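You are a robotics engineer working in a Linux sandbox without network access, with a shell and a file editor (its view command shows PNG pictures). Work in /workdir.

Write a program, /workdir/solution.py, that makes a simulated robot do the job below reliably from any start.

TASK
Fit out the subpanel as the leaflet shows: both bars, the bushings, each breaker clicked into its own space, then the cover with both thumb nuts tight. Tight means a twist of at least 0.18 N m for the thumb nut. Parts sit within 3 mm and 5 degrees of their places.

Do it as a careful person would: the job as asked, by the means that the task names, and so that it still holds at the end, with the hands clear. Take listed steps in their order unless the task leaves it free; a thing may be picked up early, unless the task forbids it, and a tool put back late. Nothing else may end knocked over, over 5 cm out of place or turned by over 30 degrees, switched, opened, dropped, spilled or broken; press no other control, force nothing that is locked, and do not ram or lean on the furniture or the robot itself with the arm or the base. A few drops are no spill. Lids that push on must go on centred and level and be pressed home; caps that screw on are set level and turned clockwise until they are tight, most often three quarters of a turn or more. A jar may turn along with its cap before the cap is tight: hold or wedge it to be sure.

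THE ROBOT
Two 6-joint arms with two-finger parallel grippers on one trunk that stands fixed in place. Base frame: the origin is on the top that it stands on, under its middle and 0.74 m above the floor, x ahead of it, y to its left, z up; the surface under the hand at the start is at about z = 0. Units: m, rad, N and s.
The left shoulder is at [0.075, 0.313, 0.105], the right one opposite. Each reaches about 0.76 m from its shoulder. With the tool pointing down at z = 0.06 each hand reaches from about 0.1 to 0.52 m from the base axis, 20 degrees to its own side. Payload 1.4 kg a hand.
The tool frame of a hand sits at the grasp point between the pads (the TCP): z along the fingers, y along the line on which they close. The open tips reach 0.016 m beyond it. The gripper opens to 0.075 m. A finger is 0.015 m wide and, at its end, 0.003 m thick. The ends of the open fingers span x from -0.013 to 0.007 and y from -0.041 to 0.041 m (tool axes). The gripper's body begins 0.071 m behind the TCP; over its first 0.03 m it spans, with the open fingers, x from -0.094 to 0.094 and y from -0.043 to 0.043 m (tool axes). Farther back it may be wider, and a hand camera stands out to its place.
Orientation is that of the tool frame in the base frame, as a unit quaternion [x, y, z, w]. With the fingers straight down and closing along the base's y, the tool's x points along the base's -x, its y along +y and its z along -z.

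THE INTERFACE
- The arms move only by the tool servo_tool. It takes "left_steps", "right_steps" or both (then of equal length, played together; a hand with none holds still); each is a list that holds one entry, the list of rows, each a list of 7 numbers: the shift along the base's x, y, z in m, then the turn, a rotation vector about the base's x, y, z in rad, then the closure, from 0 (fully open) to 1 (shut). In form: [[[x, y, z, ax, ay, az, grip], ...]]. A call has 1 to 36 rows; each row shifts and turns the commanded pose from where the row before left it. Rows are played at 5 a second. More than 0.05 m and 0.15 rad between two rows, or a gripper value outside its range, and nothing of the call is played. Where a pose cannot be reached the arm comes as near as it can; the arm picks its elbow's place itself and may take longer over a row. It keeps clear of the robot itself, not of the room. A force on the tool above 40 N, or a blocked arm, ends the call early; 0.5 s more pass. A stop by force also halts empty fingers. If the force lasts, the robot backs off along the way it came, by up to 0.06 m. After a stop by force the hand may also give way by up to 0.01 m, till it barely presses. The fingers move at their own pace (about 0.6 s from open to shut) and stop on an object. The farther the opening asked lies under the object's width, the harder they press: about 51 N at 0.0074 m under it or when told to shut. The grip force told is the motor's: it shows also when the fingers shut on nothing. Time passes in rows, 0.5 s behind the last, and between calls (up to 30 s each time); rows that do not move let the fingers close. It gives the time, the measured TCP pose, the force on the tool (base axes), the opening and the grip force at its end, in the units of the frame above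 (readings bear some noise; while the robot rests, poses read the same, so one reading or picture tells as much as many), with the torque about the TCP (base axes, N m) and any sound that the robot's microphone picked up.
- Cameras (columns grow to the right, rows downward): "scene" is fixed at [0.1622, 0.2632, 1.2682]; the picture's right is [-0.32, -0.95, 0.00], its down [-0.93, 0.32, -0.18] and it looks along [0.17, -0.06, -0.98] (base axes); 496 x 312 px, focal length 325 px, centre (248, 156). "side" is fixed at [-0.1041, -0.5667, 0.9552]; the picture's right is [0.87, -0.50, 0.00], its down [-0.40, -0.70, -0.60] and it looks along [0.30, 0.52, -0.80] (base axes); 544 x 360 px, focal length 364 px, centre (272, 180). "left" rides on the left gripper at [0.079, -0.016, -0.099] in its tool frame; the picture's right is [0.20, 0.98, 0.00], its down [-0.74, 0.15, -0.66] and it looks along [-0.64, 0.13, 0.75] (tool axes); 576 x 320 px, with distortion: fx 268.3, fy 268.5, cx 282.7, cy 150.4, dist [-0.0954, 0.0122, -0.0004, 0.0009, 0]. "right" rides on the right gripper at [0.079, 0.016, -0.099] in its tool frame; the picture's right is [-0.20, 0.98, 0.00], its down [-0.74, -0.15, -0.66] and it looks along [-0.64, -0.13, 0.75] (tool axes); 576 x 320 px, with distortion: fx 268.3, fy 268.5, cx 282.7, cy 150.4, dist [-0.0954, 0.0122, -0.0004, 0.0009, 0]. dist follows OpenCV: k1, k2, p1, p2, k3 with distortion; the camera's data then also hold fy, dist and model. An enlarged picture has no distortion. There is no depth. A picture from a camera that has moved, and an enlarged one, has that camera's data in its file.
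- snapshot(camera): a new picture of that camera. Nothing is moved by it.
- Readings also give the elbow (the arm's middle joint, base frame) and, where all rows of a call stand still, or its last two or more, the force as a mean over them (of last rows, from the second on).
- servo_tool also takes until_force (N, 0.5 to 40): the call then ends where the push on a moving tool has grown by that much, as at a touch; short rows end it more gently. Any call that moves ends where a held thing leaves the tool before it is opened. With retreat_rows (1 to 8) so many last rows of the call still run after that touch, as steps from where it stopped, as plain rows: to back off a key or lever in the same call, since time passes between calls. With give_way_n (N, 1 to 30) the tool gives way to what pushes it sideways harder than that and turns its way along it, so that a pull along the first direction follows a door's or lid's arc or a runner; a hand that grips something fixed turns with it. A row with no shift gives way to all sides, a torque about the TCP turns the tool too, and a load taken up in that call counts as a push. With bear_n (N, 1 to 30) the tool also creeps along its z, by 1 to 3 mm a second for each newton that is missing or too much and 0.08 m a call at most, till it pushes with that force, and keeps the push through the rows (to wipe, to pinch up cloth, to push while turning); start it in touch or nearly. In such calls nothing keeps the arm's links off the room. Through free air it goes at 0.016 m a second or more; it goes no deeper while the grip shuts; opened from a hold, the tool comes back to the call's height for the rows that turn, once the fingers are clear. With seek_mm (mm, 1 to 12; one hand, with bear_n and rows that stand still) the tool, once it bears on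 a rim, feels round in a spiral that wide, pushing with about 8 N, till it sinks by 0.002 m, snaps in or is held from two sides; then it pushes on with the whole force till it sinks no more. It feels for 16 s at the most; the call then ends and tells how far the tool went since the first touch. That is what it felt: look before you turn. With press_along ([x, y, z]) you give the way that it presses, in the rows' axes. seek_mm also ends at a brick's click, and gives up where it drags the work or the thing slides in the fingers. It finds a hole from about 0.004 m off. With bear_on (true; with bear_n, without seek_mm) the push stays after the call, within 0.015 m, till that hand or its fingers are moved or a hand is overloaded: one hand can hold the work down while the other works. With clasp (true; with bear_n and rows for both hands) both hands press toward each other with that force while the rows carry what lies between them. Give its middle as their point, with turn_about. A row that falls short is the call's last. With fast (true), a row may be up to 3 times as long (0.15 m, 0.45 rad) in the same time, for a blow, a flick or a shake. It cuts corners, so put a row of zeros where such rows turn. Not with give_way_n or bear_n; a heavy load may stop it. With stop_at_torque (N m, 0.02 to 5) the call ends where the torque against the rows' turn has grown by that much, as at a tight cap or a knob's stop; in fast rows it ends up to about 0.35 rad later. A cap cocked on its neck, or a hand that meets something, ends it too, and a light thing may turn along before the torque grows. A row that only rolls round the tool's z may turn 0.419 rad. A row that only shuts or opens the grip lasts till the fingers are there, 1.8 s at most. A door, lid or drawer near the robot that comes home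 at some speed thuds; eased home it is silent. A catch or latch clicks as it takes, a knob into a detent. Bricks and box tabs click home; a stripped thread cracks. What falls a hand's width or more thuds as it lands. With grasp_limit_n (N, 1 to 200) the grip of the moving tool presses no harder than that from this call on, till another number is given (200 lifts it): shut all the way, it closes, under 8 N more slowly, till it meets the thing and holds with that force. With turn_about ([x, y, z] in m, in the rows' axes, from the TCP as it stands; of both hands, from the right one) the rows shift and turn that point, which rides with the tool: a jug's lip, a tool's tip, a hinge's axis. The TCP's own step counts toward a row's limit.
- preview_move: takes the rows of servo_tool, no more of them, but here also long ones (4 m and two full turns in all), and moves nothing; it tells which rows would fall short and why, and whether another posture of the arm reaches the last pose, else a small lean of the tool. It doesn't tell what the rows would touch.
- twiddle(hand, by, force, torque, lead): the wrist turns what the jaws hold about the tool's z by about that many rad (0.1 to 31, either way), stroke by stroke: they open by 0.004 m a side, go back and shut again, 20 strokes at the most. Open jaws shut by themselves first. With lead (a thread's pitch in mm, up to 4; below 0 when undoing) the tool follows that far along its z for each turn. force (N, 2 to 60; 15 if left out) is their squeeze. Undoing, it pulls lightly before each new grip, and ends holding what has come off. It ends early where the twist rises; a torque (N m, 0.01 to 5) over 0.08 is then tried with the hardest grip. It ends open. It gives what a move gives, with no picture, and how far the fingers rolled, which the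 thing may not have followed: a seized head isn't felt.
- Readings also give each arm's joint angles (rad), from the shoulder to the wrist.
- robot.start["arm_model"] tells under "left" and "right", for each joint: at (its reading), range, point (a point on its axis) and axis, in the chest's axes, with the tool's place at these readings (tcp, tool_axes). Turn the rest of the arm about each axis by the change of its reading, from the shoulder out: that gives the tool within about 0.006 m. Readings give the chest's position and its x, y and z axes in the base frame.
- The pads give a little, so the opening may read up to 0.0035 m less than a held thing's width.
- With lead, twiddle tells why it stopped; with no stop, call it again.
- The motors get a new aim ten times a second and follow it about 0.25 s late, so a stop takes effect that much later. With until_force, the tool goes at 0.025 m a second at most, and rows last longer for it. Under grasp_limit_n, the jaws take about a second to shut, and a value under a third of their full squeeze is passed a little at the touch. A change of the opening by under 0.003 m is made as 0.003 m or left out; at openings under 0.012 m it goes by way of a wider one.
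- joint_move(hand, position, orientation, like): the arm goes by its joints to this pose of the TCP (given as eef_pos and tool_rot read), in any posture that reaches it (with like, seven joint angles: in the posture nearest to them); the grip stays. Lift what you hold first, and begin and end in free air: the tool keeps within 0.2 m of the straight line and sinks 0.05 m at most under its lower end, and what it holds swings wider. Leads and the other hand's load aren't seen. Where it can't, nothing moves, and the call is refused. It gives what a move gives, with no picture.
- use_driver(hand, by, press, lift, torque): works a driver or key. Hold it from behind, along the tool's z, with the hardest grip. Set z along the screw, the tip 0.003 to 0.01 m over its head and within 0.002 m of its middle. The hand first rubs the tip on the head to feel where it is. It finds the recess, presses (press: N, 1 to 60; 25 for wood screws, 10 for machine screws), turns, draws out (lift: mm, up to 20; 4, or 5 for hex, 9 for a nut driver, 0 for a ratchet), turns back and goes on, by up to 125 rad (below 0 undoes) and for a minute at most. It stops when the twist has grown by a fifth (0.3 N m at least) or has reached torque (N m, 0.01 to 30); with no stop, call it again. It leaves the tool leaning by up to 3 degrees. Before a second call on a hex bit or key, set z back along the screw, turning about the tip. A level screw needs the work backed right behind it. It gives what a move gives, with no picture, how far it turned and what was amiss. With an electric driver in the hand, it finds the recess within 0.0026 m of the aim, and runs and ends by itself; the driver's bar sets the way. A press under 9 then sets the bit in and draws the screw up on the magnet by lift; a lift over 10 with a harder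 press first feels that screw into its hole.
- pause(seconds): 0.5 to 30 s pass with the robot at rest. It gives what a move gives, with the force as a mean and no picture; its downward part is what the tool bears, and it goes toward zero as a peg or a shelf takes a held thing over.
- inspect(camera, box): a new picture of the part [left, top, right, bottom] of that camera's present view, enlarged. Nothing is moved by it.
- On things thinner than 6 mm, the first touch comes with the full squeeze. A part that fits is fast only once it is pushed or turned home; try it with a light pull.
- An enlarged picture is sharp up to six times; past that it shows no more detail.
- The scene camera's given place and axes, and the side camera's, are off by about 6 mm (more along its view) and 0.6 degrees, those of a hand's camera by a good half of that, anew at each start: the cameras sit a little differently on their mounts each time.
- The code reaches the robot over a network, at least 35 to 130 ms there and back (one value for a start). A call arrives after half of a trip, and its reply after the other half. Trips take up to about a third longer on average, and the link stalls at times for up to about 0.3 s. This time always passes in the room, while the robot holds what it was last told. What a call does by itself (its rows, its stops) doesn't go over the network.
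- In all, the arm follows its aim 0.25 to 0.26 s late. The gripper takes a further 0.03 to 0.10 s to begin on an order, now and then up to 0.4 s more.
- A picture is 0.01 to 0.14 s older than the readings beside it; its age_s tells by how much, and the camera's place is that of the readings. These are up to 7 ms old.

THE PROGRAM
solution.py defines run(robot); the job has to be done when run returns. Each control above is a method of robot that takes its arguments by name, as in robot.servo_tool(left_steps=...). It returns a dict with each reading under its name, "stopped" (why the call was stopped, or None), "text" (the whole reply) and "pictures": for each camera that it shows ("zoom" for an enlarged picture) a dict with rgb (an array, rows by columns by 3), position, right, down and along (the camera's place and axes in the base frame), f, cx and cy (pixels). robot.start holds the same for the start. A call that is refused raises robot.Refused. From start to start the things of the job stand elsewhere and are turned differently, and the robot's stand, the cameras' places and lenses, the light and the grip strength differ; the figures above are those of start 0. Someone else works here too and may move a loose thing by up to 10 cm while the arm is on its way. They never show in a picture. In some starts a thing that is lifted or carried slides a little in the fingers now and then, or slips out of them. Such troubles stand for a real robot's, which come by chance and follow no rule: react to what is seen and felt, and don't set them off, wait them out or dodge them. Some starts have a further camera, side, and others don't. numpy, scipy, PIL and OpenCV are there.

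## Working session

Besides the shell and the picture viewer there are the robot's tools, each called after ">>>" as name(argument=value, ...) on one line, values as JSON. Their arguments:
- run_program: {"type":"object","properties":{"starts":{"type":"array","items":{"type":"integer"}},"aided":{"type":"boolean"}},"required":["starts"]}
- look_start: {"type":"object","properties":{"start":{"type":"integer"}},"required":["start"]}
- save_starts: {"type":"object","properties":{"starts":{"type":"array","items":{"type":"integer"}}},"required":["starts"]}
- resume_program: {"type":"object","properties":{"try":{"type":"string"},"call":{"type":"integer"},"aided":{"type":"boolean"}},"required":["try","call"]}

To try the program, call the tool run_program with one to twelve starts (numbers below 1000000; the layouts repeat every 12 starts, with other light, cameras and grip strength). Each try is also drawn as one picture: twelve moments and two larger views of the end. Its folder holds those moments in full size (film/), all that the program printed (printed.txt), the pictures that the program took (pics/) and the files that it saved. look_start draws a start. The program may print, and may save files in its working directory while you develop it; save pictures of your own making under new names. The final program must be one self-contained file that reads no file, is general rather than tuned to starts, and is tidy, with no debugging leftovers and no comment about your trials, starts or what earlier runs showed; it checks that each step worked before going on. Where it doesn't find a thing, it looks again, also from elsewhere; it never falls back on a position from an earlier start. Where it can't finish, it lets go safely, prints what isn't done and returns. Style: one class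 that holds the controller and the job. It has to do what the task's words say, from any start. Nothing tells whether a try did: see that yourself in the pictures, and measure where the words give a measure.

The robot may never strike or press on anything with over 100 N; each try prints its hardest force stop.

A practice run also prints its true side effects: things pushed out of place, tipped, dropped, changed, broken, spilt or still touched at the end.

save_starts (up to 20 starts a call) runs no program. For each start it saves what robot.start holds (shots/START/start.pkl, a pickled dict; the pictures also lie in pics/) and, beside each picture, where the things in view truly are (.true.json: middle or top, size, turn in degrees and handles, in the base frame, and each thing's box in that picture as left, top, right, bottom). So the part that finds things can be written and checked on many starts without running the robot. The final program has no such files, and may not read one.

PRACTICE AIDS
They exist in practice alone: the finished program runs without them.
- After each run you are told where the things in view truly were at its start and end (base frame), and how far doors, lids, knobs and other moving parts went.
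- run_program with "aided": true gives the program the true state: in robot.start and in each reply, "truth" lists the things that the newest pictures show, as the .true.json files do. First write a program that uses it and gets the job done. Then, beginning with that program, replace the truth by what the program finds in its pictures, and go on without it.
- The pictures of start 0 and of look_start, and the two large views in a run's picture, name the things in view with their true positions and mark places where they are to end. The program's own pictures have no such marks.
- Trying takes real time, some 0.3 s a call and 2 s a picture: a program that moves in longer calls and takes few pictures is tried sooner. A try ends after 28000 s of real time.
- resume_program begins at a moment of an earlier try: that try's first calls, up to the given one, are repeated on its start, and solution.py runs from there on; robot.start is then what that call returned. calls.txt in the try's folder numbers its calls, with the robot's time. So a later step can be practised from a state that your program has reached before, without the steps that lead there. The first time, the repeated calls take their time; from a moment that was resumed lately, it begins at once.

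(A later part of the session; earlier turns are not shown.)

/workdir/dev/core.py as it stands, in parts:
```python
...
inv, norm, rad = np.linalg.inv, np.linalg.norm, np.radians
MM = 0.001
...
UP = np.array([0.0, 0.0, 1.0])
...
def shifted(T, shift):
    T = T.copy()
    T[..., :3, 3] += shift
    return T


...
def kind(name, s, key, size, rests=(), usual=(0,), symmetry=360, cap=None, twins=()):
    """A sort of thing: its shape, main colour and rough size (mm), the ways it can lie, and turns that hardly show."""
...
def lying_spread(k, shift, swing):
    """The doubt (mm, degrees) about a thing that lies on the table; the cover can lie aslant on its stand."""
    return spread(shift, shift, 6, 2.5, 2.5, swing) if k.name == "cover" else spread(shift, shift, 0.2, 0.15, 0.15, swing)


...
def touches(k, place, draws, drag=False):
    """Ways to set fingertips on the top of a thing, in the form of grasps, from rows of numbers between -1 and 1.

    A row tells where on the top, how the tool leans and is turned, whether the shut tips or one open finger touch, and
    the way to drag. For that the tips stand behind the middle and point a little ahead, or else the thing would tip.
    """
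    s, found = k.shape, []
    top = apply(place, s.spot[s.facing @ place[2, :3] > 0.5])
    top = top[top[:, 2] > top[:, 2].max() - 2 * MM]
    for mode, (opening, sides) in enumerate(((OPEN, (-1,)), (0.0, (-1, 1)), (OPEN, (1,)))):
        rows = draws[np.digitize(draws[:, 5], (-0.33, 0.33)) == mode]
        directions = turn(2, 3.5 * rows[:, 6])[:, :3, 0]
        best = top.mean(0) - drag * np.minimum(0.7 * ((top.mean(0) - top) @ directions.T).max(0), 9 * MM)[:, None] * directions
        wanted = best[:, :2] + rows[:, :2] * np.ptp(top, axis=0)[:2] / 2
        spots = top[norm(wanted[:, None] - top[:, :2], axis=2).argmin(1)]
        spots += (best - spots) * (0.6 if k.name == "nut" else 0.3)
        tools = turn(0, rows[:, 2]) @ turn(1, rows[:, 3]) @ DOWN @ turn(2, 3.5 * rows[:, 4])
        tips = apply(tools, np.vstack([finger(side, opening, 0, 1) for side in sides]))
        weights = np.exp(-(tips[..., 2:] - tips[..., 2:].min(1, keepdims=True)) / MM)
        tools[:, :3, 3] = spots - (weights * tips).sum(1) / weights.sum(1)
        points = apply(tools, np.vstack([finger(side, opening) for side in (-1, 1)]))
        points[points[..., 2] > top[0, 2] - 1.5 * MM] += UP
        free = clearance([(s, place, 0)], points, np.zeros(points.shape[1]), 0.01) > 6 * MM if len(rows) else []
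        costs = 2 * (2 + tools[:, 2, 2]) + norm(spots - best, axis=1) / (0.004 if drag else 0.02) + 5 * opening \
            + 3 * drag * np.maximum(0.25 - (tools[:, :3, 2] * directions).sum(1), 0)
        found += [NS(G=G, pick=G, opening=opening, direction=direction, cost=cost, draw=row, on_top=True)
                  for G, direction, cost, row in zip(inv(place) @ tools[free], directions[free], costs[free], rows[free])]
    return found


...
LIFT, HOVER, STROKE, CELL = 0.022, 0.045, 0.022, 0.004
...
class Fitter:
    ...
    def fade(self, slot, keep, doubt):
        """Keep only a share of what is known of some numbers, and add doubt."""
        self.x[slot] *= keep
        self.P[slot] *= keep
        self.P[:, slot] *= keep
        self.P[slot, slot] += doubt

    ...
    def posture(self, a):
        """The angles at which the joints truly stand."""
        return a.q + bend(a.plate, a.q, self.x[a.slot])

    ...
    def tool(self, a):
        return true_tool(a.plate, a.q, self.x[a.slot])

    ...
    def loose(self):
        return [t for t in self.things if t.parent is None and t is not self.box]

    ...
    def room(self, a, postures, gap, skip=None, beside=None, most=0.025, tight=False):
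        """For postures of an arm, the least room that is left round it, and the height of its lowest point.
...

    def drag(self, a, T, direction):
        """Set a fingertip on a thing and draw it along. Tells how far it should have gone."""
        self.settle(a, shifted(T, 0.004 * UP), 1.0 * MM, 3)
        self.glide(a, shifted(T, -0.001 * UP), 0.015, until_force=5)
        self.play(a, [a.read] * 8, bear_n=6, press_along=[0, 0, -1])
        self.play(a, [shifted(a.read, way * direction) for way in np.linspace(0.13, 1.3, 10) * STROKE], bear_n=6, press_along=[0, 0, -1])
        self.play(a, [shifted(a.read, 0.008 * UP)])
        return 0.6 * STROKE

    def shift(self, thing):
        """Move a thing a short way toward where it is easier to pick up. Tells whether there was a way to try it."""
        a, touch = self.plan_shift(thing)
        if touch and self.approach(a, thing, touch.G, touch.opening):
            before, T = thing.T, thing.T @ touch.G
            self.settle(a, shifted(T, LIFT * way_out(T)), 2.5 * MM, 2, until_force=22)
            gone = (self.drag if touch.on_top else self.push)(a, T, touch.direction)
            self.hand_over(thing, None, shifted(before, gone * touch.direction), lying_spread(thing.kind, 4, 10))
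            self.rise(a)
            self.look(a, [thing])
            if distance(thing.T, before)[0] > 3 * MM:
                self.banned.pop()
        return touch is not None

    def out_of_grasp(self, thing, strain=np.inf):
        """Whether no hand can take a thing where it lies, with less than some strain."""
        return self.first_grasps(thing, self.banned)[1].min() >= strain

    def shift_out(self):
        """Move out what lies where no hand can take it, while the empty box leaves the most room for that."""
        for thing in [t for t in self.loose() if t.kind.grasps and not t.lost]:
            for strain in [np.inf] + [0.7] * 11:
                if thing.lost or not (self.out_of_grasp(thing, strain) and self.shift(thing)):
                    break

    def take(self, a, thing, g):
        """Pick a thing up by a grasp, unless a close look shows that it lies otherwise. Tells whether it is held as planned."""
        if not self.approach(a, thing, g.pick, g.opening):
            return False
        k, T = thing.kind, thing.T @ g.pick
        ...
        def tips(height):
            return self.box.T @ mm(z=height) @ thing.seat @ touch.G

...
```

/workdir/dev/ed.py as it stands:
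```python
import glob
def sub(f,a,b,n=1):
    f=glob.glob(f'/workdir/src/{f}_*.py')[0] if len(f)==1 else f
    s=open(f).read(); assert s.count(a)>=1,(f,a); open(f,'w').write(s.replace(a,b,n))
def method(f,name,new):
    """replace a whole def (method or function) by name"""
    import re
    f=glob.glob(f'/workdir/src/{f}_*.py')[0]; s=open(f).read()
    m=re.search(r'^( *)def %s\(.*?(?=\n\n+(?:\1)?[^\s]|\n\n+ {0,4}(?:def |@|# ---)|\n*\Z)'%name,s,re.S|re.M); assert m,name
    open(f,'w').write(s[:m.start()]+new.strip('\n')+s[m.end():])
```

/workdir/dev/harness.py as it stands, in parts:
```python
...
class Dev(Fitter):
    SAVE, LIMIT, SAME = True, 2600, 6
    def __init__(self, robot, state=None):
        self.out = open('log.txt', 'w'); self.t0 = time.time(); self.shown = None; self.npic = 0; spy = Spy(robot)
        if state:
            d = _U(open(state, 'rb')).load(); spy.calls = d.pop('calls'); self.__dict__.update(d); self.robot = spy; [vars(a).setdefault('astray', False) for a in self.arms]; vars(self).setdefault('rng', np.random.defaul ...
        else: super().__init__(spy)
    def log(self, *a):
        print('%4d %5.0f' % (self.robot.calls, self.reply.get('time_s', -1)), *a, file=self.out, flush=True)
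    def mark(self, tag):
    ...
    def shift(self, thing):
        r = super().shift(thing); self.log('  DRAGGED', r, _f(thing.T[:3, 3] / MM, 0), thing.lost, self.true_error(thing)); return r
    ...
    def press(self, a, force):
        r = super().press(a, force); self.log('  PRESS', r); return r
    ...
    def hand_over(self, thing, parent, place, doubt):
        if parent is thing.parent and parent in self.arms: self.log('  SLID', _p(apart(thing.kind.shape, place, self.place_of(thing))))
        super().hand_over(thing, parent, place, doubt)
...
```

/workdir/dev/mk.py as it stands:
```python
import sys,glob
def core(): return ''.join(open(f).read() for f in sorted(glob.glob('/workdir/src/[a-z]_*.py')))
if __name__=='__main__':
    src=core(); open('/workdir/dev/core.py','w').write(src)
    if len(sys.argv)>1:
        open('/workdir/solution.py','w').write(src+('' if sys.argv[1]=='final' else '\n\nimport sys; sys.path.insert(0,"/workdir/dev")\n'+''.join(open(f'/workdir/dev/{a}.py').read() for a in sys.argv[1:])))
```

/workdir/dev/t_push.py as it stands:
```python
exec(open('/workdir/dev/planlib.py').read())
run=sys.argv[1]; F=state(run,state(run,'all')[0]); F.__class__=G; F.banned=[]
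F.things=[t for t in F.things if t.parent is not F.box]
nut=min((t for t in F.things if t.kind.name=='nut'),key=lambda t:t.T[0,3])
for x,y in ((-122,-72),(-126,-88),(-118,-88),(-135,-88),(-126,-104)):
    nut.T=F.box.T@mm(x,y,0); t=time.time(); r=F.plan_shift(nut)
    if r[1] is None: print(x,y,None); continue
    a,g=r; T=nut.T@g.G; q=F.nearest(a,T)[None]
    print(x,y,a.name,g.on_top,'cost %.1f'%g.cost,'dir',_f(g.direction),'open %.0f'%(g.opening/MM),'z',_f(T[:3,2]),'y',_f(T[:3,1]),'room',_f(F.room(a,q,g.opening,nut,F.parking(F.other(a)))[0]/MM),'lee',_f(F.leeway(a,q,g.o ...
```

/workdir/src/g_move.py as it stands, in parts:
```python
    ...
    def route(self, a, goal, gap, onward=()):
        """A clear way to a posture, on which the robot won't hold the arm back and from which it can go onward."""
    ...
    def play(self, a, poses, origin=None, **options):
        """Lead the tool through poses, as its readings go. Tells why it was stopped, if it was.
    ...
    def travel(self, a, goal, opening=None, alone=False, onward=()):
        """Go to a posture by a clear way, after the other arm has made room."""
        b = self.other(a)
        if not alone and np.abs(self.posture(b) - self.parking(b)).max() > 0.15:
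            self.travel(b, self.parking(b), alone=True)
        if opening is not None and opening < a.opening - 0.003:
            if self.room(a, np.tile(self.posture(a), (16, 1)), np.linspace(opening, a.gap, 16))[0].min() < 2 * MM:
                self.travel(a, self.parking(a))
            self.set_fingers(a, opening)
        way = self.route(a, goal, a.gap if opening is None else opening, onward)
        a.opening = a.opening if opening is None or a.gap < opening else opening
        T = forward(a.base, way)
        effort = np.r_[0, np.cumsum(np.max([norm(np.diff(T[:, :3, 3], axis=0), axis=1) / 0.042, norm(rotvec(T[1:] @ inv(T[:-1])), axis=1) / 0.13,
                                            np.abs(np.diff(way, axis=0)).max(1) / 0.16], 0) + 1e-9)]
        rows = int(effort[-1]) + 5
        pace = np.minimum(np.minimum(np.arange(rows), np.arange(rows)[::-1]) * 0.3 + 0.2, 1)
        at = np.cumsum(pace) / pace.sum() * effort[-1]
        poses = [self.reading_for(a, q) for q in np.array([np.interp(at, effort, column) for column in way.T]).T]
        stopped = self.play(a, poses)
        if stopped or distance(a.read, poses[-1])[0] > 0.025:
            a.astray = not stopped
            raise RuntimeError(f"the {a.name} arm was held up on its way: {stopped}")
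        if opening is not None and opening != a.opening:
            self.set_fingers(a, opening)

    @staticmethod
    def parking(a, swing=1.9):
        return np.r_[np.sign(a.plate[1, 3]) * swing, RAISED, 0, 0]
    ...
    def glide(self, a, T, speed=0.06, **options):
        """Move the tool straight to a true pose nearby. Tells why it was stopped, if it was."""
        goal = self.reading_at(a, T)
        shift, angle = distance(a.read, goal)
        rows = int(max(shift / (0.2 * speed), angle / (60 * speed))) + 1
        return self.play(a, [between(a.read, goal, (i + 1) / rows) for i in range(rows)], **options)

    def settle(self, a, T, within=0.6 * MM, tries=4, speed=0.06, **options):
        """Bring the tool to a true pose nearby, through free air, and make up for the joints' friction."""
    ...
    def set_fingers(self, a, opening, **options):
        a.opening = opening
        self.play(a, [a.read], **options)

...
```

```bash
cd /workdir/runs; for s in 238 250 262 274 286 298; do echo "== $s"; grep -E "DRAG|TROUBLE|HELDBACK|force" 052_start$s/log.txt | grep -v "until_force': [0-9]*} *$" | grep -E "DRAG|TROUBLE|HELDBACK|above" | cut -c1-190; done
```

```text
== 238
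  95   180 DRAG nut right top [123 -376 0] [0.0 -1.0 0.0] z [-0.01 -0.15 -0.99] open 0 cost 4.66
 111   218   DRAGGED True [124 -379 0] False true-err [1 -6 -0] tilt 0
 111   218 DRAG nut right top [124 -379 0] [0.1 -1.0 0.0] z [-0.12 -0.13 -0.98] open 0 cost 5.18
 125   238   DRAGGED True [124 -382 0] False true-err [1 -9 -0] tilt 0
 125   238 DRAG nut right top [124 -382 0] [0.1 -1.0 0.0] z [0.25 -0.18 -0.95] open 75 cost 4.72
 131   251   HELDBACK 1 of 1 leeway -3.5
 131   251   DRAGGED True [124 -382 0] False true-err [1 -9 -0] tilt 0
 131   251 DRAG nut right top [124 -382 0] [-0.1 -1.0 0.0] z [-0.05 -0.00 -1.00] open 0 cost 5.10
 146   276   DRAGGED True [123 -388 0] False true-err [0 -10 -0] tilt 0
 146   276 DRAG nut right side [123 -388 0] [-0.6 -0.8 0.0] z [0.01 -0.05 -1.00] open 39 cost 3.36
 152   288   HELDBACK 1 of 1 leeway -2.2
 152   288   DRAGGED True [123 -388 0] False true-err [0 -10 -0] tilt 0
 152   288 DRAG nut right top [123 -388 0] [-0.1 -1.0 0.0] z [-0.03 -0.06 -1.00] open 0 cost 5.10
 168   317   DRAGGED True [124 -397 0] False true-err [1 -11 -0] tilt 0
 168   317 DRAG nut right side [124 -397 0] [-0.6 -0.8 0.0] z [-0.03 -0.28 -0.96] open 39 cost 2.76
 174   331   HELDBACK 1 of 1 leeway -3.8
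 174   331   DRAGGED True [122 -395 0] False true-err [-1 -9 -0] tilt 0
 174   331 DRAG nut right side [122 -395 0] [-0.1 -1.0 0.0] z [-0.11 -0.13 -0.99] open 35 cost 1.94
 189   357   DRAGGED True [121 -409 0] False true-err [1 -11 -0] tilt 0
 189   357 DRAG nut right side [121 -409 0] [-0.0 -1.0 0.0] z [-0.02 -0.19 -0.98] open 45 cost 1.75
 195   371   HELDBACK 1 of 1 leeway 1.2
 195   371   DRAGGED True [121 -409 0] False true-err [1 -11 -0] tilt 0
 195   371 DRAG nut right side [121 -409 0] [-0.3 -1.0 0.0] z [-0.09 -0.24 -0.97] open 40 cost 1.84
 209   394   DRAGGED True [114 -424 0] False true-err [1 -12 -0] tilt 0
 209   394 DRAG nut right side [114 -424 0] [-0.5 -0.8 0.0] z [-0.10 0.02 -0.99] open 75 cost 1.80
 215   409 !! TROUBLE getting at the things RuntimeError('the right hand was held up: stopped in row 2 (right hand): the force on the tool passed its limit at 50 N (the readings are from aft
== 250
  95   182 DRAG nut right top [123 -378 0] [0.0 -1.0 0.0] z [0.18 -0.18 -0.97] open 75 cost 5.36
  97   202   HELDBACK 1 of 22 leeway -4.0
  97   202 !! TROUBLE getting at the things RuntimeError('the right arm finds no clear way')
  97   202 DRAG nut right top [123 -378 0] [-0.0 -1.0 0.0] z [-0.08 -0.08 -0.99] open 0 cost 5.16
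 112   230   DRAGGED True [124 -381 0] False true-err [1 -8 -0] tilt 0
 112   230 DRAG nut right top [124 -381 0] [0.0 -1.0 0.0] z [0.00 0.17 -0.99] open 0 cost 5.70
 113   230   HELDBACK 1 of 11 leeway -1.3
 113   230 !! TROUBLE getting at the things RuntimeError('the right arm finds no clear way')
 114   241 DRAG nut right top [124 -381 0] [-0.1 -1.0 0.0] z [-0.08 -0.06 -1.00] open 0 cost 4.86
 127   268   DRAGGED True [123 -391 0] False true-err [1 -9 -0] tilt 0
 127   268 DRAG nut right top [123 -391 0] [0.1 -1.0 0.0] z [-0.06 -0.16 -0.99] open 0 cost 4.31
 128   268   HELDBACK 1 of 11 leeway -1.4
 128   268 !! TROUBLE getting at the things RuntimeError('the right arm finds no clear way')
 129   279 DRAG nut right top [123 -391 0] [0.1 -1.0 0.0] z [-0.10 -0.26 -0.96] open 0 cost 4.44
 130   279   HELDBACK 1 of 18 leeway -2.0
 130   279 !! TROUBLE getting at the things RuntimeError('the right arm finds no clear way')
 130   279 DRAG nut right top [123 -391 0] [-0.1 -1.0 0.0] z [-0.11 -0.01 -0.99] open 0 cost 4.75
 145   322   DRAGGED True [122 -401 0] False true-err [1 -9 -0] tilt 0
 145   322 DRAG nut right side [122 -401 0] [-0.0 -1.0 0.0] z [-0.07 -0.17 -0.98] open 45 cost 1.82
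 151   336   HELDBACK 1 of 1 leeway -1.5
 151   336   DRAGGED True [122 -401 0] False true-err [1 -9 -0] tilt 0
 151   336 DRAG nut right side [122 -401 0] [-0.3 -1.0 0.0] z [-0.00 -0.05 -1.00] open 43 cost 2.02
 164   357   DRAGGED True [117 -411 0] False true-err [1 -11 -0] tilt 0
 164   357 DRAG nut right top [117 -411 0] [-0.4 -0.9 0.0] z [-0.33 -0.11 -0.94] open 75 cost 4.32
 178   384   DRAGGED True [112 -423 0] False true-err [4 -16 -0] tilt 0
 178   384 DRAG nut right side [112 -423 0] [-0.5 -0.8 0.0] z [-0.08 0.05 -1.00] open 75 cost 1.81
 191   403   DRAGGED True [103 -427 0] False true-err [1 -12 -0] tilt 0
== 262
  95   174 DRAG nut right top [124 -370 -0] [0.1 -1.0 0.0] z [-0.04 -0.09 -1.00] open 0 cost 4.83
 102   202   HELDBACK 1 of 1 leeway -2.4
 102   202   DRAGGED True [124 -370 0] False true-err [1 3 -0] tilt 0
 102   202 DRAG nut right top [124 -370 0] [0.1 -1.0 0.0] z [0.24 -0.17 -0.96] open 75 cost 5.48
 108   215   HELDBACK 1 of 1 leeway -1.5
 108   215   DRAGGED True [125 -370 0] False true-err [2 3 -0] tilt 0
 108   215 DRAG nut right top [125 -370 0] [0.1 -1.0 0.0] z [-0.00 0.08 -1.00] open 0 cost 5.51
 114   229   HELDBACK 1 of 1 leeway -4.0
 114   229   DRAGGED True [124 -369 0] False true-err [1 4 -0] tilt 0
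 114   229 DRAG nut right side [124 -369 0] [0.0 1.0 0.0] z [-0.02 -0.02 -1.00] open 0 cost 6.93
 115   229   HELDBACK 1 of 11 leeway -0.8
 115   229 !! TROUBLE getting at the things RuntimeError('the right arm finds no clear way')
 116   240   DRAGGED False [124 -369 0] False true-err [1 4 -0] tilt 0
== 274
  92   157 DRAG nut right top [125 -374 0] [0.1 -1.0 0.0] z [0.20 -0.15 -0.97] open 75 cost 5.38
  94   184   HELDBACK 1 of 29 leeway -1.0
  94   184 !! TROUBLE getting at the things RuntimeError('the right arm finds no clear way')
  94   184 DRAG nut right side [125 -374 0] [0.0 -1.0 0.0] z [-0.00 0.03 -1.00] open 48 cost 2.10
  96   205   HELDBACK 1 of 24 leeway -2.2
  96   205 !! TROUBLE getting at the things RuntimeError('the right arm finds no clear way')
  96   205 DRAG nut right top [125 -374 0] [0.1 -1.0 0.0] z [-0.03 -0.11 -0.99] open 0 cost 4.94
 111   238   DRAGGED True [126 -377 0] False true-err [3 -4 -0] tilt 0
 111   238 DRAG nut right top [126 -377 0] [-0.1 -1.0 0.0] z [0.02 -0.07 -1.00] open 0 cost 4.94
 125   257   DRAGGED True [126 -379 0] False true-err [3 -6 -0] tilt 0
 125   257 DRAG nut right top [126 -379 0] [-0.1 -1.0 0.0] z [-0.11 0.07 -0.99] open 0 cost 5.28
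 138   278   DRAGGED True [123 -389 0] False true-err [2 -6 -0] tilt 0
 138   278 DRAG nut right top [123 -389 0] [-0.1 -1.0 0.0] z [-0.12 -0.03 -0.99] open 0 cost 4.61
 152   301   DRAGGED True [122 -400 0] False true-err [3 -7 -0] tilt 0
 152   301 DRAG nut right side [122 -400 0] [-0.3 -1.0 0.0] z [-0.08 -0.13 -0.99] open 37 cost 2.14
 166   323   DRAGGED True [120 -414 0] False true-err [2 -7 -0] tilt 0
 166   323 DRAG nut right side [120 -414 0] [-0.5 -0.9 0.0] z [-0.06 -0.30 -0.95] open 39 cost 1.94
 180   346   DRAGGED True [113 -427 0] False true-err [3 -7 -0] tilt 0
== 286
  95   185 DRAG nut right top [124 -369 -0] [0.1 -1.0 0.0] z [0.23 -0.19 -0.95] open 75 cost 5.13
  97   209   HELDBACK 1 of 23 leeway -3.4
  97   209 !! TROUBLE getting at the things RuntimeError('the right arm finds no clear way')
  97   209 DRAG nut right top [124 -369 -0] [0.0 -1.0 0.0] z [0.08 -0.21 -0.98] open 75 cost 5.76
 112   243   DRAGGED True [124 -375 0] False true-err [1 1 -0] tilt 0
 112   243 DRAG nut right top [124 -375 0] [-0.0 -1.0 0.0] z [-0.06 -0.08 -1.00] open 0 cost 4.83
 126   268   DRAGGED True [125 -380 0] False true-err [1 -0 -0] tilt 0
 126   268 DRAG nut right top [125 -380 0] [0.1 -1.0 0.0] z [-0.09 -0.14 -0.99] open 0 cost 4.77
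 140   290   DRAGGED True [125 -383 0] False true-err [2 -2 -0] tilt 0
 140   290 DRAG nut right top [125 -383 0] [0.0 -1.0 0.0] z [-0.04 -0.04 -1.00] open 0 cost 4.99
 153   313   DRAGGED True [126 -390 0] False true-err [2 -3 -0] tilt 0
 153   313 DRAG nut right top [126 -390 0] [-0.3 -1.0 0.0] z [-0.05 -0.13 -0.99] open 0 cost 4.46
 168   339   DRAGGED True [124 -400 0] False true-err [2 -4 -0] tilt 0
 168   339 DRAG nut right side [124 -400 0] [-0.3 -1.0 0.0] z [-0.01 -0.17 -0.99] open 38 cost 1.98
 183   363   DRAGGED True [119 -412 0] False true-err [2 -3 -0] tilt 0
 183   363 DRAG nut right side [119 -412 0] [-0.6 -0.8 0.0] z [0.03 -0.00 -1.00] open 75 cost 1.92
 190   381 !! TROUBLE getting at the things RuntimeError('the right hand was held up: stopped in row 1 (right hand): the force on the tool passed its limit at 56 N (the readings are from aft
== 298
  96   182 DRAG nut right top [124 -374 -0] [0.1 -1.0 0.0] z [0.00 -0.15 -0.99] open 0 cost 4.65
  99   207   HELDBACK 1 of 23 leeway -3.6
  99   207 !! TROUBLE getting at the things RuntimeError('the right arm finds no clear way')
  99   207 DRAG nut right top [124 -374 -0] [0.1 -1.0 0.0] z [0.04 -0.00 -1.00] open 0 cost 5.12
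 100   207   HELDBACK 1 of 23 leeway -3.7
 100   207 !! TROUBLE getting at the things RuntimeError('the right arm finds no clear way')
 100   207 DRAG nut right top [124 -374 -0] [-0.2 -1.0 0.0] z [-0.07 -0.07 -1.00] open 0 cost 6.72
 114   258   DRAGGED True [123 -376 0] False true-err [0 -3 -0] tilt 0
 114   258 DRAG nut right top [123 -376 0] [0.1 -1.0 0.0] z [0.08 -0.20 -0.98] open 75 cost 5.71
 120   270   HELDBACK 1 of 1 leeway -0.6
 120   270   DRAGGED True [123 -376 0] False true-err [0 -3 -0] tilt 0
 120   270 DRAG nut right top [123 -376 0] [0.1 -1.0 0.0] z [0.22 -0.18 -0.96] open 75 cost 5.03
 121   270   HELDBACK 1 of 17 leeway -2.8
 121   270 !! TROUBLE getting at the things RuntimeError('the right arm finds no clear way')
 122   281 DRAG nut right top [123 -376 0] [0.1 -1.0 0.0] z [0.17 -0.03 -0.98] open 75 cost 5.29
 123   281   HELDBACK 1 of 21 leeway -3.4
 123   281 !! TROUBLE getting at the things RuntimeError('the right arm finds no clear way')
 123   281 DRAG nut right top [123 -376 0] [0.0 -1.0 0.0] z [-0.05 0.20 -0.98] open 0 cost 5.40
 125   317   HELDBACK 1 of 20 leeway -2.0
 125   317 !! TROUBLE getting at the things RuntimeError('the right arm finds no clear way')
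 125   317 DRAG nut right top [123 -376 0] [-0.1 -1.0 0.0] z [-0.10 0.19 -0.98] open 0 cost 6.23
 141   348   DRAGGED True [121 -390 0] False true-err [0 -3 -0] tilt 0
 141   348 DRAG nut right top [121 -390 0] [-0.1 -1.0 0.0] z [-0.05 -0.21 -0.98] open 0 cost 4.29
 142   348   HELDBACK 1 of 22 leeway 0.9
 142   348 !! TROUBLE getting at the things RuntimeError('the right arm finds no clear way')
```

```bash
cd /workdir/runs; awk '$1>=103 && $1<=125' 052_start238/log.txt | grep -E " mv |obs nu|DRAG" | cut -c1-200; grep -n "def hand_over" -A22 ../src/f_sense.py; grep -n "def loosen" -A8 ../src/f_sense.py;  grep -n "def fade" -A8 ../src/f_sense.py
```

```text
 103   211   mv r 2 [125.3 -369.5 54.2] miss [-0.2 -0.6 0.9][-0.0 -0.0 -0.1] F [1 0 0] gap 0.0  {'until_force': 22}  
 104   212   mv r 2 [126.1 -368.3 36.5] miss [1.5 0.9 1.1][-0.1 -0.0 0.3] F [-0 -1 1] gap 0.0    
 105   213   mv r 1 [124.8 -369.9 35.0] miss [-0.1 -0.9 -0.3][-0.2 -0.1 -0.1] F [2 1 1] gap 0.0    
 106   214   mv r 2 [125.0 -370.4 32.5] miss [0.1 -1.3 2.2][-0.4 -0.1 -0.1] F [0 0 1] gap 0.0  {'until_force': 5}  
 107   215   mv r 8 [125.0 -370.5 32.4] miss [0.0 -0.1 -0.1][0.0 -0.0 -0.0] F [1 0 1] gap 0.0  {'bear_n': 6, 'press_along': [0, 0, -1]}  
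 108   216   mv r 10 [125.0 -370.3 32.0] miss [-1.3 28.8 -0.4][0.1 0.2 0.2] F [1 -1 1] gap 0.0  {'bear_n': 6, 'press_along': [0, 0, -1]}  
 109   216   mv r 1 [124.7 -371.5 38.7] miss [-0.4 -1.2 -1.3][-0.1 -0.1 -0.2] F [0 0 -0] gap 0.0    
 110   218   mv r 3 [125.8 -371.8 83.6] miss [-0.3 -0.5 -0.1][-0.1 -0.0 0.0] F [-1 0 -1] gap 0.0    
 111   218   obs nu T True n100 m0.91 s8 [-0.6 12.8 0.1][-0.1 0.1 -7.3] j2.19 sh1.00 true-err [1 -6 -0] tilt 0
 111   218   DRAGGED True [124 -379 0] False true-err [1 -6 -0] tilt 0
 111   218 DRAG nut right top [124 -379 0] [0.1 -1.0 0.0] z [-0.12 -0.13 -0.98] open 0 cost 5.18
 113   229   mv r 6 [127.8 -370.8 76.8] miss [1.2 0.9 0.7][0.1 -0.2 0.1] F [1 0 1] gap 0.0    
 114   229   obs nu T True n99 m0.85 s1 [-0.2 0.9 0.3][-0.1 0.1 -0.1] j2.17 sh1.00 true-err [1 -6 -0] tilt 0
 115   229   obs nu T True n100 m0.85 s1 [-0.0 0.7 0.9][-0.2 0.2 0.6]  true-err [1 -6 -0] tilt 0
 117   231   mv r 2 [121.8 -370.6 55.0] miss [-1.9 0.5 1.8][-0.1 0.3 -0.4] F [1 1 1] gap 0.0  {'until_force': 22}  
 118   232   mv r 1 [123.1 -371.0 53.7] miss [-0.5 0.1 0.5][-0.3 0.2 0.1] F [-0 0 1] gap 0.0  {'until_force': 22}  
 119   233   mv r 2 [120.8 -371.3 35.0] miss [0.0 -0.1 -0.3][-0.1 0.2 -0.0] F [0 0 1] gap 0.0    
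 120   234   mv r 2 [121.1 -371.4 30.7] miss [0.1 -0.3 0.4][0.3 -0.1 -0.2] F [1 1 2] gap 0.0  {'until_force': 5}  
 121   235   mv r 8 [120.8 -370.1 29.9] miss [-0.2 1.3 -0.8][0.2 0.0 0.2] F [0 -0 5] gap 0.0  {'bear_n': 6, 'press_along': [0, 0, -1]}  
 122   236   mv r 10 [121.1 -372.2 29.9] miss [-2.4 26.0 -0.5][2.0 0.0 -0.0] F [1 2 7] gap 0.0  {'bear_n': 6, 'press_along': [0, 0, -1]}  
 123   237   mv r 1 [123.0 -378.6 34.9] miss [2.0 -6.5 -2.6][-1.5 -0.3 -0.2] F [0 0 -2] gap 0.0    
 124   238   mv r 3 [129.2 -381.0 81.2] miss [1.3 -2.5 1.5][-0.9 -0.0 0.4] F [-1 -0 -2] gap 0.0    
 125   238   obs nu T True n100 m0.87 s8 [-0.9 12.9 0.2][-0.1 0.1 1.4] j2.17 sh1.00 true-err [1 -9 -0] tilt 0
 125   238   DRAGGED True [124 -382 0] False true-err [1 -9 -0] tilt 0
 125   238 DRAG nut right top [124 -382 0] [0.1 -1.0 0.0] z [0.25 -0.18 -0.95] open 75 cost 4.72
116:    def hand_over(self, thing, parent, place, doubt):
117-        """Note that something else bears a thing now; the doubt is in that one's axes."""
118-        thing.parent, thing.T, thing.flat = parent, inv(self.frame(parent)) @ place, parent is None and self.on_table(thing.kind, place)
119-        self.fade(thing.slot, 0, doubt)
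120-        for a in self.arms:
121-            a.held = thing if parent is a else None if a.held is thing else a.held
122-            self.x[a.slot][LOAD] = MASS.get(a.held.kind.family, 0.02) if a.held else 0
123-
124-    def lose(self, thing):
125-        """Note that a thing is no longer where it was; it can only be seen again there if it lies on the table."""
126-        if not thing.flat:
127-            self.hand_over(thing, None, settled(thing.kind, self.place_of(thing)), lying_spread(thing.kind, 8, 8))
128-        thing.lost = True
129-
130-    def loosen(self, thing, doubt):
131-        """Allow for a held thing having shifted and turned about the fingers' pads."""
132-        L = lever(apply(thing.T, thing.kind.shape.centre) - [0, 0, 0.01])
133-        self.fade(thing.slot, 1, L @ doubt @ L.T)
134-
135-    def loose(self):
136-        return [t for t in self.things if t.parent is None and t is not self.box]
137-
138-    # ------------------------------------------------------------ looking
130:    def loosen(self, thing, doubt):
131-        """Allow for a held thing having shifted and turned about the fingers' pads."""
132-        L = lever(apply(thing.T, thing.kind.shape.centre) - [0, 0, 0.01])
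133-        self.fade(thing.slot, 1, L @ doubt @ L.T)
134-
135-    def loose(self):
136-        return [t for t in self.things if t.parent is None and t is not self.box]
137-
138-    # ------------------------------------------------------------ looking
47:    def fade(self, slot, keep, doubt):
48-        """Keep only a share of what is known of some numbers, and add doubt."""
49-        self.x[slot] *= keep
50-        self.P[slot] *= keep
51-        self.P[:, slot] *= keep
52-        self.P[slot, slot] += doubt
53-
54-    def learn(self, H, off, doubt):
55-        """Take in a measurement that is off by so much from what was expected, give or take a covariance."""
```

```bash
cd /workdir; grep -n "RIM\b" src/b_shapes.py | head -8; sed -n '/^def box_parts/,/^def /p' src/b_shapes.py | head -40; cat dev/planlib.py; sed -n 1,60p src/a_base.py | grep -n "^[A-Z]" ; sed -n '/^def links/,/^def /p' src/a_base.py
```

```text
93:PITCH, RAIL_X, RAIL_TOP, RIM = 25.4, 26.0, 12.0, 62.0
101:    steel = [block(-95, 95, -145, 145, 0, 3), block(92, 95, -145, 145, 3, RIM), block(-95, -92, -145, 145, 3, 40)]
103:    steel += [block(-95, -92, cuts[i], cuts[i + 1], 40, RIM) for i in (0, 2, 4, 6)]
106:        steel.append(block(-92, 92, s * 142, s * 145, 3, RIM))
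# offline: plan and route the whole job kinematically from the surveys of t_surv.py
exec(open('/workdir/dev/rawlib.py').read())
class G(Fitter):
    def held_back(s,a,Q): return None
def surveyed(n):
    F=G.__new__(G); F.__dict__.update(_U(open(f'/tmp/sv{n}.pkl','rb')).load())
    for t in F.things: t.lost=False; t.flat=True
    for h in F.hints[:1]: F.adopt(None,h)
    return F
def put(F,a,q): F.note_pose(a,F.reading_for(a,q))
15:MM = 0.001
16:HANDS = ("left", "right")
17:UP = np.array([0.0, 0.0, 1.0])
def links(base, q):
    """Frames of the six links for joint angles q (..., 6); the last one is the tool."""
    q = np.asarray(q, float)
    steps = ((2, q[..., 0], (0, 0, 0)),
             (1, q[..., 1], (SHOULDER_OUT, 0, SHOULDER_UP)),
             (1, q[..., 2] - FOREARM_BEND, (0, 0, UPPER_ARM)),
             (1, q[..., 3] + FOREARM_BEND, (0, 0, FOREARM)),
             (0, q[..., 4], (0, 0, WRIST_LINK)),
             (2, q[..., 5], (0, 0, 0)))
    frames, T = [], base
    for axis, angle, offset in steps:
        T = T @ pose(offset) @ turn(axis, angle)
        frames.append(T)
    return frames + [T @ pose(WRIST_TO_TCP)]


def forward(base, q):
```

```bash
cd /workdir; sed -n 1,115p src/f_sense.py
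```

```text
# ---------------------------------------------------------------- the controller and the job

BREAKERS = ["orange", "yellow", "white", "blue", "yellow", "yellow", "white"]
STOCK = {"box": 1, "leaflet": 1, "cover": 1, "carton": 1, **{c + " breaker": BREAKERS.count(c) for c in BREAKERS},
         "bushing": 3, "ground bar": 1, "neutral bar": 1, "nut": 2}
SEARCHES = [["box"], ["cover"], ["carton"], [name for name in STOCK if "breaker" in name],
            ["bushing"], ["ground bar"], ["neutral bar"], ["nut"]]
BYSTANDERS = {"leaflet": 15 * MM, "carton": 8 * MM}
TIPS = (0, 12, -12, 24, -24)
LIFT, HOVER, STROKE, CELL = 0.022, 0.045, 0.022, 0.004
TABLE_CORNER, TABLE_CELLS = np.array([-0.15, -1.05]), (240, 525)


class Fitter:
    """Holds what is known of the arms, the cameras and the things in one Kalman filter, and does the job.

    A step that goes wrong raises RuntimeError; the job then looks round and tries it anew.
    """

    def __init__(self, robot):
        start = robot.start
        self.robot, self.things, self.box, self.banned, self.hints = robot, [], None, [], []
        self.busy, self.snapped, self.backdrop, self.rng = False, False, None, np.random.default_rng(0)
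        self.x, self.P = np.zeros(0), np.zeros((0, 0))
        self.slats, self.to_slats = np.zeros(TABLE_CELLS, np.uint8), np.ones(TABLE_CELLS)
        self.arms = [NS(name=hand, plate=pose(np.add(start["chest position"], start["arm_model"][hand]["point"][0]) * [1, 1, 0]),
                        slot=self.allot(ARM_GUESS, ARM_DOUBT), q=None, held=None, opening=OPEN, astray=False) for hand in HANDS]
        for a in self.arms:
            self.anchor(a)
        self.scene = NS(name="scene", slot=self.allot(np.zeros(6), spread(5, 5, 10, 0.6, 0.6, 0.6)))
        self.read(start)
        for source in [self.scene, *self.arms]:
            v = view(start["pictures"][source.name])
            source.size, source.f, source.c = np.array(v.blind.shape[::-1]), v.f, v.c
            source.lens = v.T if source is self.scene else inv(source.read) @ v.T

    # ------------------------------------------------------------ what is known

    def allot(self, mean, doubt):
        slot = slice(len(self.x), len(self.x) + len(mean))
        self.x, self.P = np.r_[self.x, mean], np.pad(self.P, (0, len(mean)))
        self.P[slot, slot] = doubt
        return slot

    def fade(self, slot, keep, doubt):
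        """Keep only a share of what is known of some numbers, and add doubt."""
        self.x[slot] *= keep
        self.P[slot] *= keep
        self.P[:, slot] *= keep
        self.P[slot, slot] += doubt

    def learn(self, H, off, doubt):
        """Take in a measurement that is off by so much from what was expected, give or take a covariance."""
        gain = self.P @ H.T @ inv(doubt)
        self.x += gain @ off
        self.P -= gain @ H @ self.P
        self.P = (self.P + self.P.T) / 2
        for t in self.things:
            t.T = about(apply(t.T, t.kind.shape.centre), self.x[t.slot]) @ t.T
            self.x[t.slot] = 0
        for a in self.arms:
            a.base = a.plate @ twist(self.x[a.slot][BASE])

    def anchor(self, a):
        """Take in that the readings are right to some millimetres over the table in front of an arm."""
        for ahead in (0.19, 0.39):
            read, H = a.plate @ pose([ahead, 0, 0.03]) @ DOWN, np.zeros((3, len(self.x)))
            q = inverse(a.plate, read)[0]
            H[:, a.slot] = rates(lambda learnt: true_tool(a.plate, q, learnt)[:3, 3], self.x[a.slot])
            self.learn(H, (read - true_tool(a.plate, q, self.x[a.slot]))[:3, 3], H @ self.P @ H.T + (4 * MM) ** 2 * np.eye(3))

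    def read(self, reply):
        self.reply = reply
        self.snapped |= "snap" in reply.get("text", "").partition("heard:")[2].split("\n")[0]
        for a in self.arms:
            self.note_pose(a, pose(reply[a.name + "_eef_pos"], Rotation.from_quat(reply[a.name + "_tool_rot"]).as_matrix()))
            a.gap, a.force = reply[a.name + "_finger_gap"], np.array(reply[a.name + "_wrist_force"])

    def note_pose(self, a, read):
        q = inverse(a.plate, read)[0]
        keep = 1 if a.q is None else np.exp(-norm(q - a.q) / 0.8)
        self.fade(slice(a.slot.start + LOCAL.start, a.slot.start + LOCAL.stop), keep, (1 - keep ** 2) * LOCAL_SPREAD)
        a.read, a.q = read, q

    def posture(self, a):
        """The angles at which the joints truly stand."""
        return a.q + bend(a.plate, a.q, self.x[a.slot])

    @staticmethod
    def skeleton(a, q):
        """The frames of an arm's links; what was learnt about its base only holds from the forearm on."""
        return links(a.plate, q)[:3] + links(a.base, q)[3:]

    def tool(self, a):
        return true_tool(a.plate, a.q, self.x[a.slot])

    def eye(self, source, learnt=None):
        learnt = self.x[source.slot] if learnt is None else learnt
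        if source is self.scene:
            return source.lens @ twist(learnt)
        return true_tool(source.plate, source.q, learnt) @ source.lens @ twist(learnt[MOUNT])

    def frame(self, parent):
        """A thing's pose is kept in the frame of what bears it: the table (None), the box or an arm."""
        return np.eye(4) if parent is None else self.box.T if parent is self.box else self.tool(parent)

    def place_of(self, thing):
        return self.frame(thing.parent) @ thing.T

    def on_table(self, k, T):
        """Whether a pose is that of a thing that lies flat outside the box."""
        return lies_flat(k, T) and (self.box is None or (np.abs(apply(inv(self.box.T) @ T, k.shape.centre)[:2]) > (0.095, 0.145)).any())
```

```bash
cd /workdir/runs; awk '$1>=209' 052_start238/log.txt | grep -E " mv |DRAG" | cut -c1-170; awk '$1>=183' 052_start286/log.txt | grep -E " mv |DRAG" | cut -c1-170;  awk '$1>=174 && $1<=183' 052_start286/log.txt | grep -E " mv |DRAG" | cut -c1-170; grep -E "CAL|obs bo" 052_start286/log.txt | tail -2
```

```text
 209   394   DRAGGED True [114 -424 0] False true-err [1 -12 -0] tilt 0
 209   394 DRAG nut right side [114 -424 0] [-0.5 -0.8 0.0] z [-0.10 0.02 -0.99] open 75 cost 1.80
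 210   406   mv r 13 [153.0 -436.4 75.3] miss [-2.6 2.8 7.2][0.2 0.6 0.5] F [-6 -1 29] gap 39.5    
 211   407   mv r 1 [144.9 -423.5 81.0] miss [-8.2 13.1 5.0][2.5 1.7 -0.0] F [-2 1 15] gap 64.4   stopped in row 1 (right hand): the force on the tool passed its limit at
 215   409   mv r 4 [142.6 -419.8 82.5] miss [-12.4 18.4 36.6][3.0 2.9 0.2] F [-3 -1 16] gap 74.9  {'until_force': 22} stopped in row 2 (right hand): the force on the too
 216   410   mv r 3 [142.2 -419.8 107.1] miss [-0.5 -0.1 -5.3][0.2 -0.0 -0.1] F [0 0 -1] gap 74.9    stops so far: 2, the hardest at 50 N
 183   363   DRAGGED True [119 -412 0] False true-err [2 -3 -0] tilt 0
 183   363 DRAG nut right side [119 -412 0] [-0.6 -0.8 0.0] z [0.03 -0.00 -1.00] open 75 cost 1.92
 185   378   mv r 15 [155.0 -425.1 75.4] miss [-1.6 1.8 3.3][0.2 0.2 0.7] F [-3 1 16] gap 38.0    
 186   379   mv r 1 [149.1 -409.8 77.7] miss [-5.9 15.5 1.3][3.6 1.6 0.2] F [-9 4 26] gap 73.9    
 190   381   mv r 3 [145.4 -410.1 79.6] miss [-11.9 18.2 29.8][3.2 2.4 1.0] F [-5 0 12] gap 74.6  {'until_force': 22} stopped in row 1 (right hand): the force on the tool
 191   382   mv r 3 [145.7 -409.8 106.4] miss [-0.0 0.1 -3.0][0.1 -0.1 -0.1] F [1 1 -0] gap 74.9    stops so far: 1, the hardest at 56 N
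 175   356   mv r 2 [150.2 -368.9 47.3] miss [-0.9 0.9 0.1][0.2 0.4 0.3] F [1 -0 1] gap 38.0  {'until_force': 22}  
 176   357   mv r 2 [151.5 -370.6 34.6] miss [0.7 -0.7 1.5][-0.1 0.0 -0.0] F [-0 0 1] gap 38.0  {'until_force': 20}  
 177   358   mv r 1 [150.4 -370.4 32.1] miss [-0.5 -0.6 -1.0][0.0 0.1 -0.1] F [0 0 0] gap 38.0  {'until_force': 20}  
 178   359   mv r 1 [151.5 -369.7 32.3] miss [0.8 0.2 -0.8][-0.1 0.0 -0.0] F [-1 -1 -2] gap 38.0  {'until_force': 20}  
 179   360   mv r 1 [150.0 -369.9 25.9] miss [-0.6 0.0 0.8][-0.1 -0.0 -0.2] F [0 1 -0] gap 38.0    
 180   361   mv r 5 [145.8 -385.7 24.6] miss [1.2 5.4 -0.8][1.2 -0.7 0.0] F [0 1 2] gap 38.0  {'until_force': 15}  
 181   362   mv r 1 [147.8 -386.8 24.8] miss [0.2 -6.0 0.1][-1.3 0.1 0.3] F [1 -1 2] gap 38.0    
 182   363   mv r 3 [149.3 -386.6 68.4] miss [0.1 0.1 -1.5][-0.0 0.0 -0.1] F [-1 -0 -2] gap 38.0    
 183   363   DRAGGED True [119 -412 0] False true-err [2 -3 -0] tilt 0
 183   363 DRAG nut right side [119 -412 0] [-0.6 -0.8 0.0] z [0.03 -0.00 -1.00] open 75 cost 1.92
 183   363   obs bo T True n766 m0.71 s0 [-0.3 0.4 -0.2][-0.0 -0.0 0.2]  
 187   379   obs bo T True n432 m0.75 s15 [1.9 2.3 -0.1][0.4 -0.3 0.2]  
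```

```bash
cd /workdir/dev; export OMP_NUM_THREADS=1 OPENBLAS_NUM_THREADS=1; cat > /tmp/e1.py <<'EOF'
import sys; sys.path.insert(0,'/workdir/dev')
from ed import *
sub('e','''0.7 * ((top.mean(0) - top) @ directions.T).max(0), 9 * MM)''','''0.7 * ((top.mean(0) - top) @ directions.T).max(0), 8 * MM)''')
sub('e','''        weights = np.exp(-(tips[..., 2:] - tips[..., 2:].min(1, keepdims=True)) / MM)
''','''        weights = np.exp(-(tips @ (UP + 0.25 * drag * directions)[..., None]) / MM)
''')
sub('e','''+ norm(spots - best, axis=1) / (0.004 if drag else 0.02) + 5 * opening \\
            + 3 * drag * np.maximum(0.25 - (tools[:, :3, 2] * directions).sum(1), 0)''','''+ (norm(spots - best, axis=1) / (0.005 if drag else 0.015)) ** 2 + 5 * opening \\
            + 5 * drag * np.maximum(0.1 - (tools[:, :3, 2] * directions).sum(1), 0)''')
sub('g','''        if opening is not None and opening < a.opening - 0.003:
''','''        if opening is not None and opening != a.opening:
''')
sub('g','''        way = self.route(a, goal, a.gap if opening is None else opening, onward)
        a.opening = a.opening if opening is None or a.gap < opening else opening
''','''        way = self.route(a, goal, a.gap, onward)
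''')
sub('g','''        if opening is not None and opening != a.opening:
            self.set_fingers(a, opening)

    @staticmethod
    def parking''','''
    @staticmethod
    def parking''')
method('h','drag','''
    def drag(self, a, T, direction):
        """Set a fingertip on a thing and draw it along with a steady press. Tells how far it should have gone."""
        self.settle(a, shifted(T, 0.004 * UP), 1.0 * MM, 3)
        self.glide(a, shifted(T, -0.001 * UP), 0.015, until_force=5)
        led = 0.0
        for n in range(16):
            if led < 1.3 * STROKE and (T - self.tool(a))[2, 3] < 5 * MM:
                ahead = 3 * MM * (a.force[2] > 4 or n > 4)
                self.play(a, [shifted(a.read, ahead * direction + np.clip((a.force[2] - 7) / 3, -1.5, 1.5) * MM * UP)])
                led += ahead
        gone = (self.tool(a) - T)[:3, 3] @ direction
        self.play(a, [shifted(a.read, 0.008 * UP)])
        return 0.7 * gone
''')
sub('h','''            self.hand_over(thing, None, shifted(before, gone * touch.direction), lying_spread(thing.kind, 4, 10))
''','''            thing.T = shifted(before, gone * touch.direction)
            self.fade(thing.slot, 1, lying_spread(thing.kind, 6, 10))
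''')
method('h','shift_out','''
    def shift_out(self):
        """Move out what lies where no hand can take it, while the empty box leaves the most room for that."""
        for thing in [t for t in self.loose() if t.kind.grasps and not t.lost and self.out_of_grasp(t)]:
            for _ in range(12):
                if thing.lost or not (self.out_of_grasp(thing, 0.7) and self.shift(thing)):
                    break
            self.banned.clear()
            if self.out_of_grasp(thing):
                raise RuntimeError(f"no hand can take the {thing.kind.name}")
''')
EOF
python3 /tmp/e1.py; sed -n '/def travel/,/def parking/p' ../src/g_move.py | head -14; sed -i 's/SAVE, LIMIT, SAME = True, 2600, 6/SAVE, LIMIT, SAME = True, 2600, 9/' harness.py; python3 mk.py harness x14 >/dev/null; python3 t_push.py 48_214
```

```text
    def travel(self, a, goal, opening=None, alone=False, onward=()):
        """Go to a posture by a clear way, after the other arm has made room."""
        b = self.other(a)
        if not alone and np.abs(self.posture(b) - self.parking(b)).max() > 0.15:
            self.travel(b, self.parking(b), alone=True)
        if opening is not None and opening != a.opening:
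            if self.room(a, np.tile(self.posture(a), (16, 1)), np.linspace(opening, a.gap, 16))[0].min() < 2 * MM:
                self.travel(a, self.parking(a))
            self.set_fingers(a, opening)
        way = self.route(a, goal, a.gap, onward)
        T = forward(a.base, way)
        effort = np.r_[0, np.cumsum(np.max([norm(np.diff(T[:, :3, 3], axis=0), axis=1) / 0.042, norm(rotvec(T[1:] @ inv(T[:-1])), axis=1) / 0.13,
                                            np.abs(np.diff(way, axis=0)).max(1) / 0.16], 0) + 1e-9)]
        rows = int(effort[-1]) + 5
-122 -72 right True cost 4.7 dir [0.0 -1.0 0.0] open 0 z [-0.0 -0.1 -1.0] y [1.0 -0.1 0.0] room [1.1] lee [-1.3] t 6 grasp inf
-126 -88 right False cost 2.5 dir [-0.4 -0.9 0.0] open 42 z [-0.1 -0.1 -1.0] y [1.0 -0.0 -0.1] room [1.6] lee [2.0] t 7 grasp inf
-118 -88 right True cost 3.9 dir [-0.2 -1.0 0.0] open 0 z [-0.0 -0.1 -1.0] y [1.0 -0.1 -0.0] room [2.8] lee [3.0] t 7 grasp inf
-135 -88 right True cost 5.5 dir [-0.1 -1.0 0.0] open 0 z [-0.2 -0.2 -1.0] y [1.0 0.0 -0.2] room [0.3] lee [-3.3] t 5 grasp inf
-126 -104 right False cost 2.1 dir [-0.6 -0.8 0.0] open 75 z [0.1 0.0 -1.0] y [0.5 -0.9 -0.0] room [1.4] lee [-0.6] t 8 grasp 1.1
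```

```bash
cd /workdir/dev; cat > /tmp/e1.py <<'EOF'
import sys; sys.path.insert(0,'/workdir/dev')
from ed import *
sub('g','''            if self.room(a, np.tile(self.posture(a), (16, 1)), np.linspace(opening, a.gap, 16))[0].min() < 2 * MM:
''','''            room = self.room(a, np.tile(self.posture(a), (16, 1)), np.linspace(a.gap, opening, 16))[0]
            if room.min() < min(2 * MM, room[0] - 0.5 * MM):
''')
EOF
python3 /tmp/e1.py; python3 mk.py harness x14
```

```text
(no output)
```

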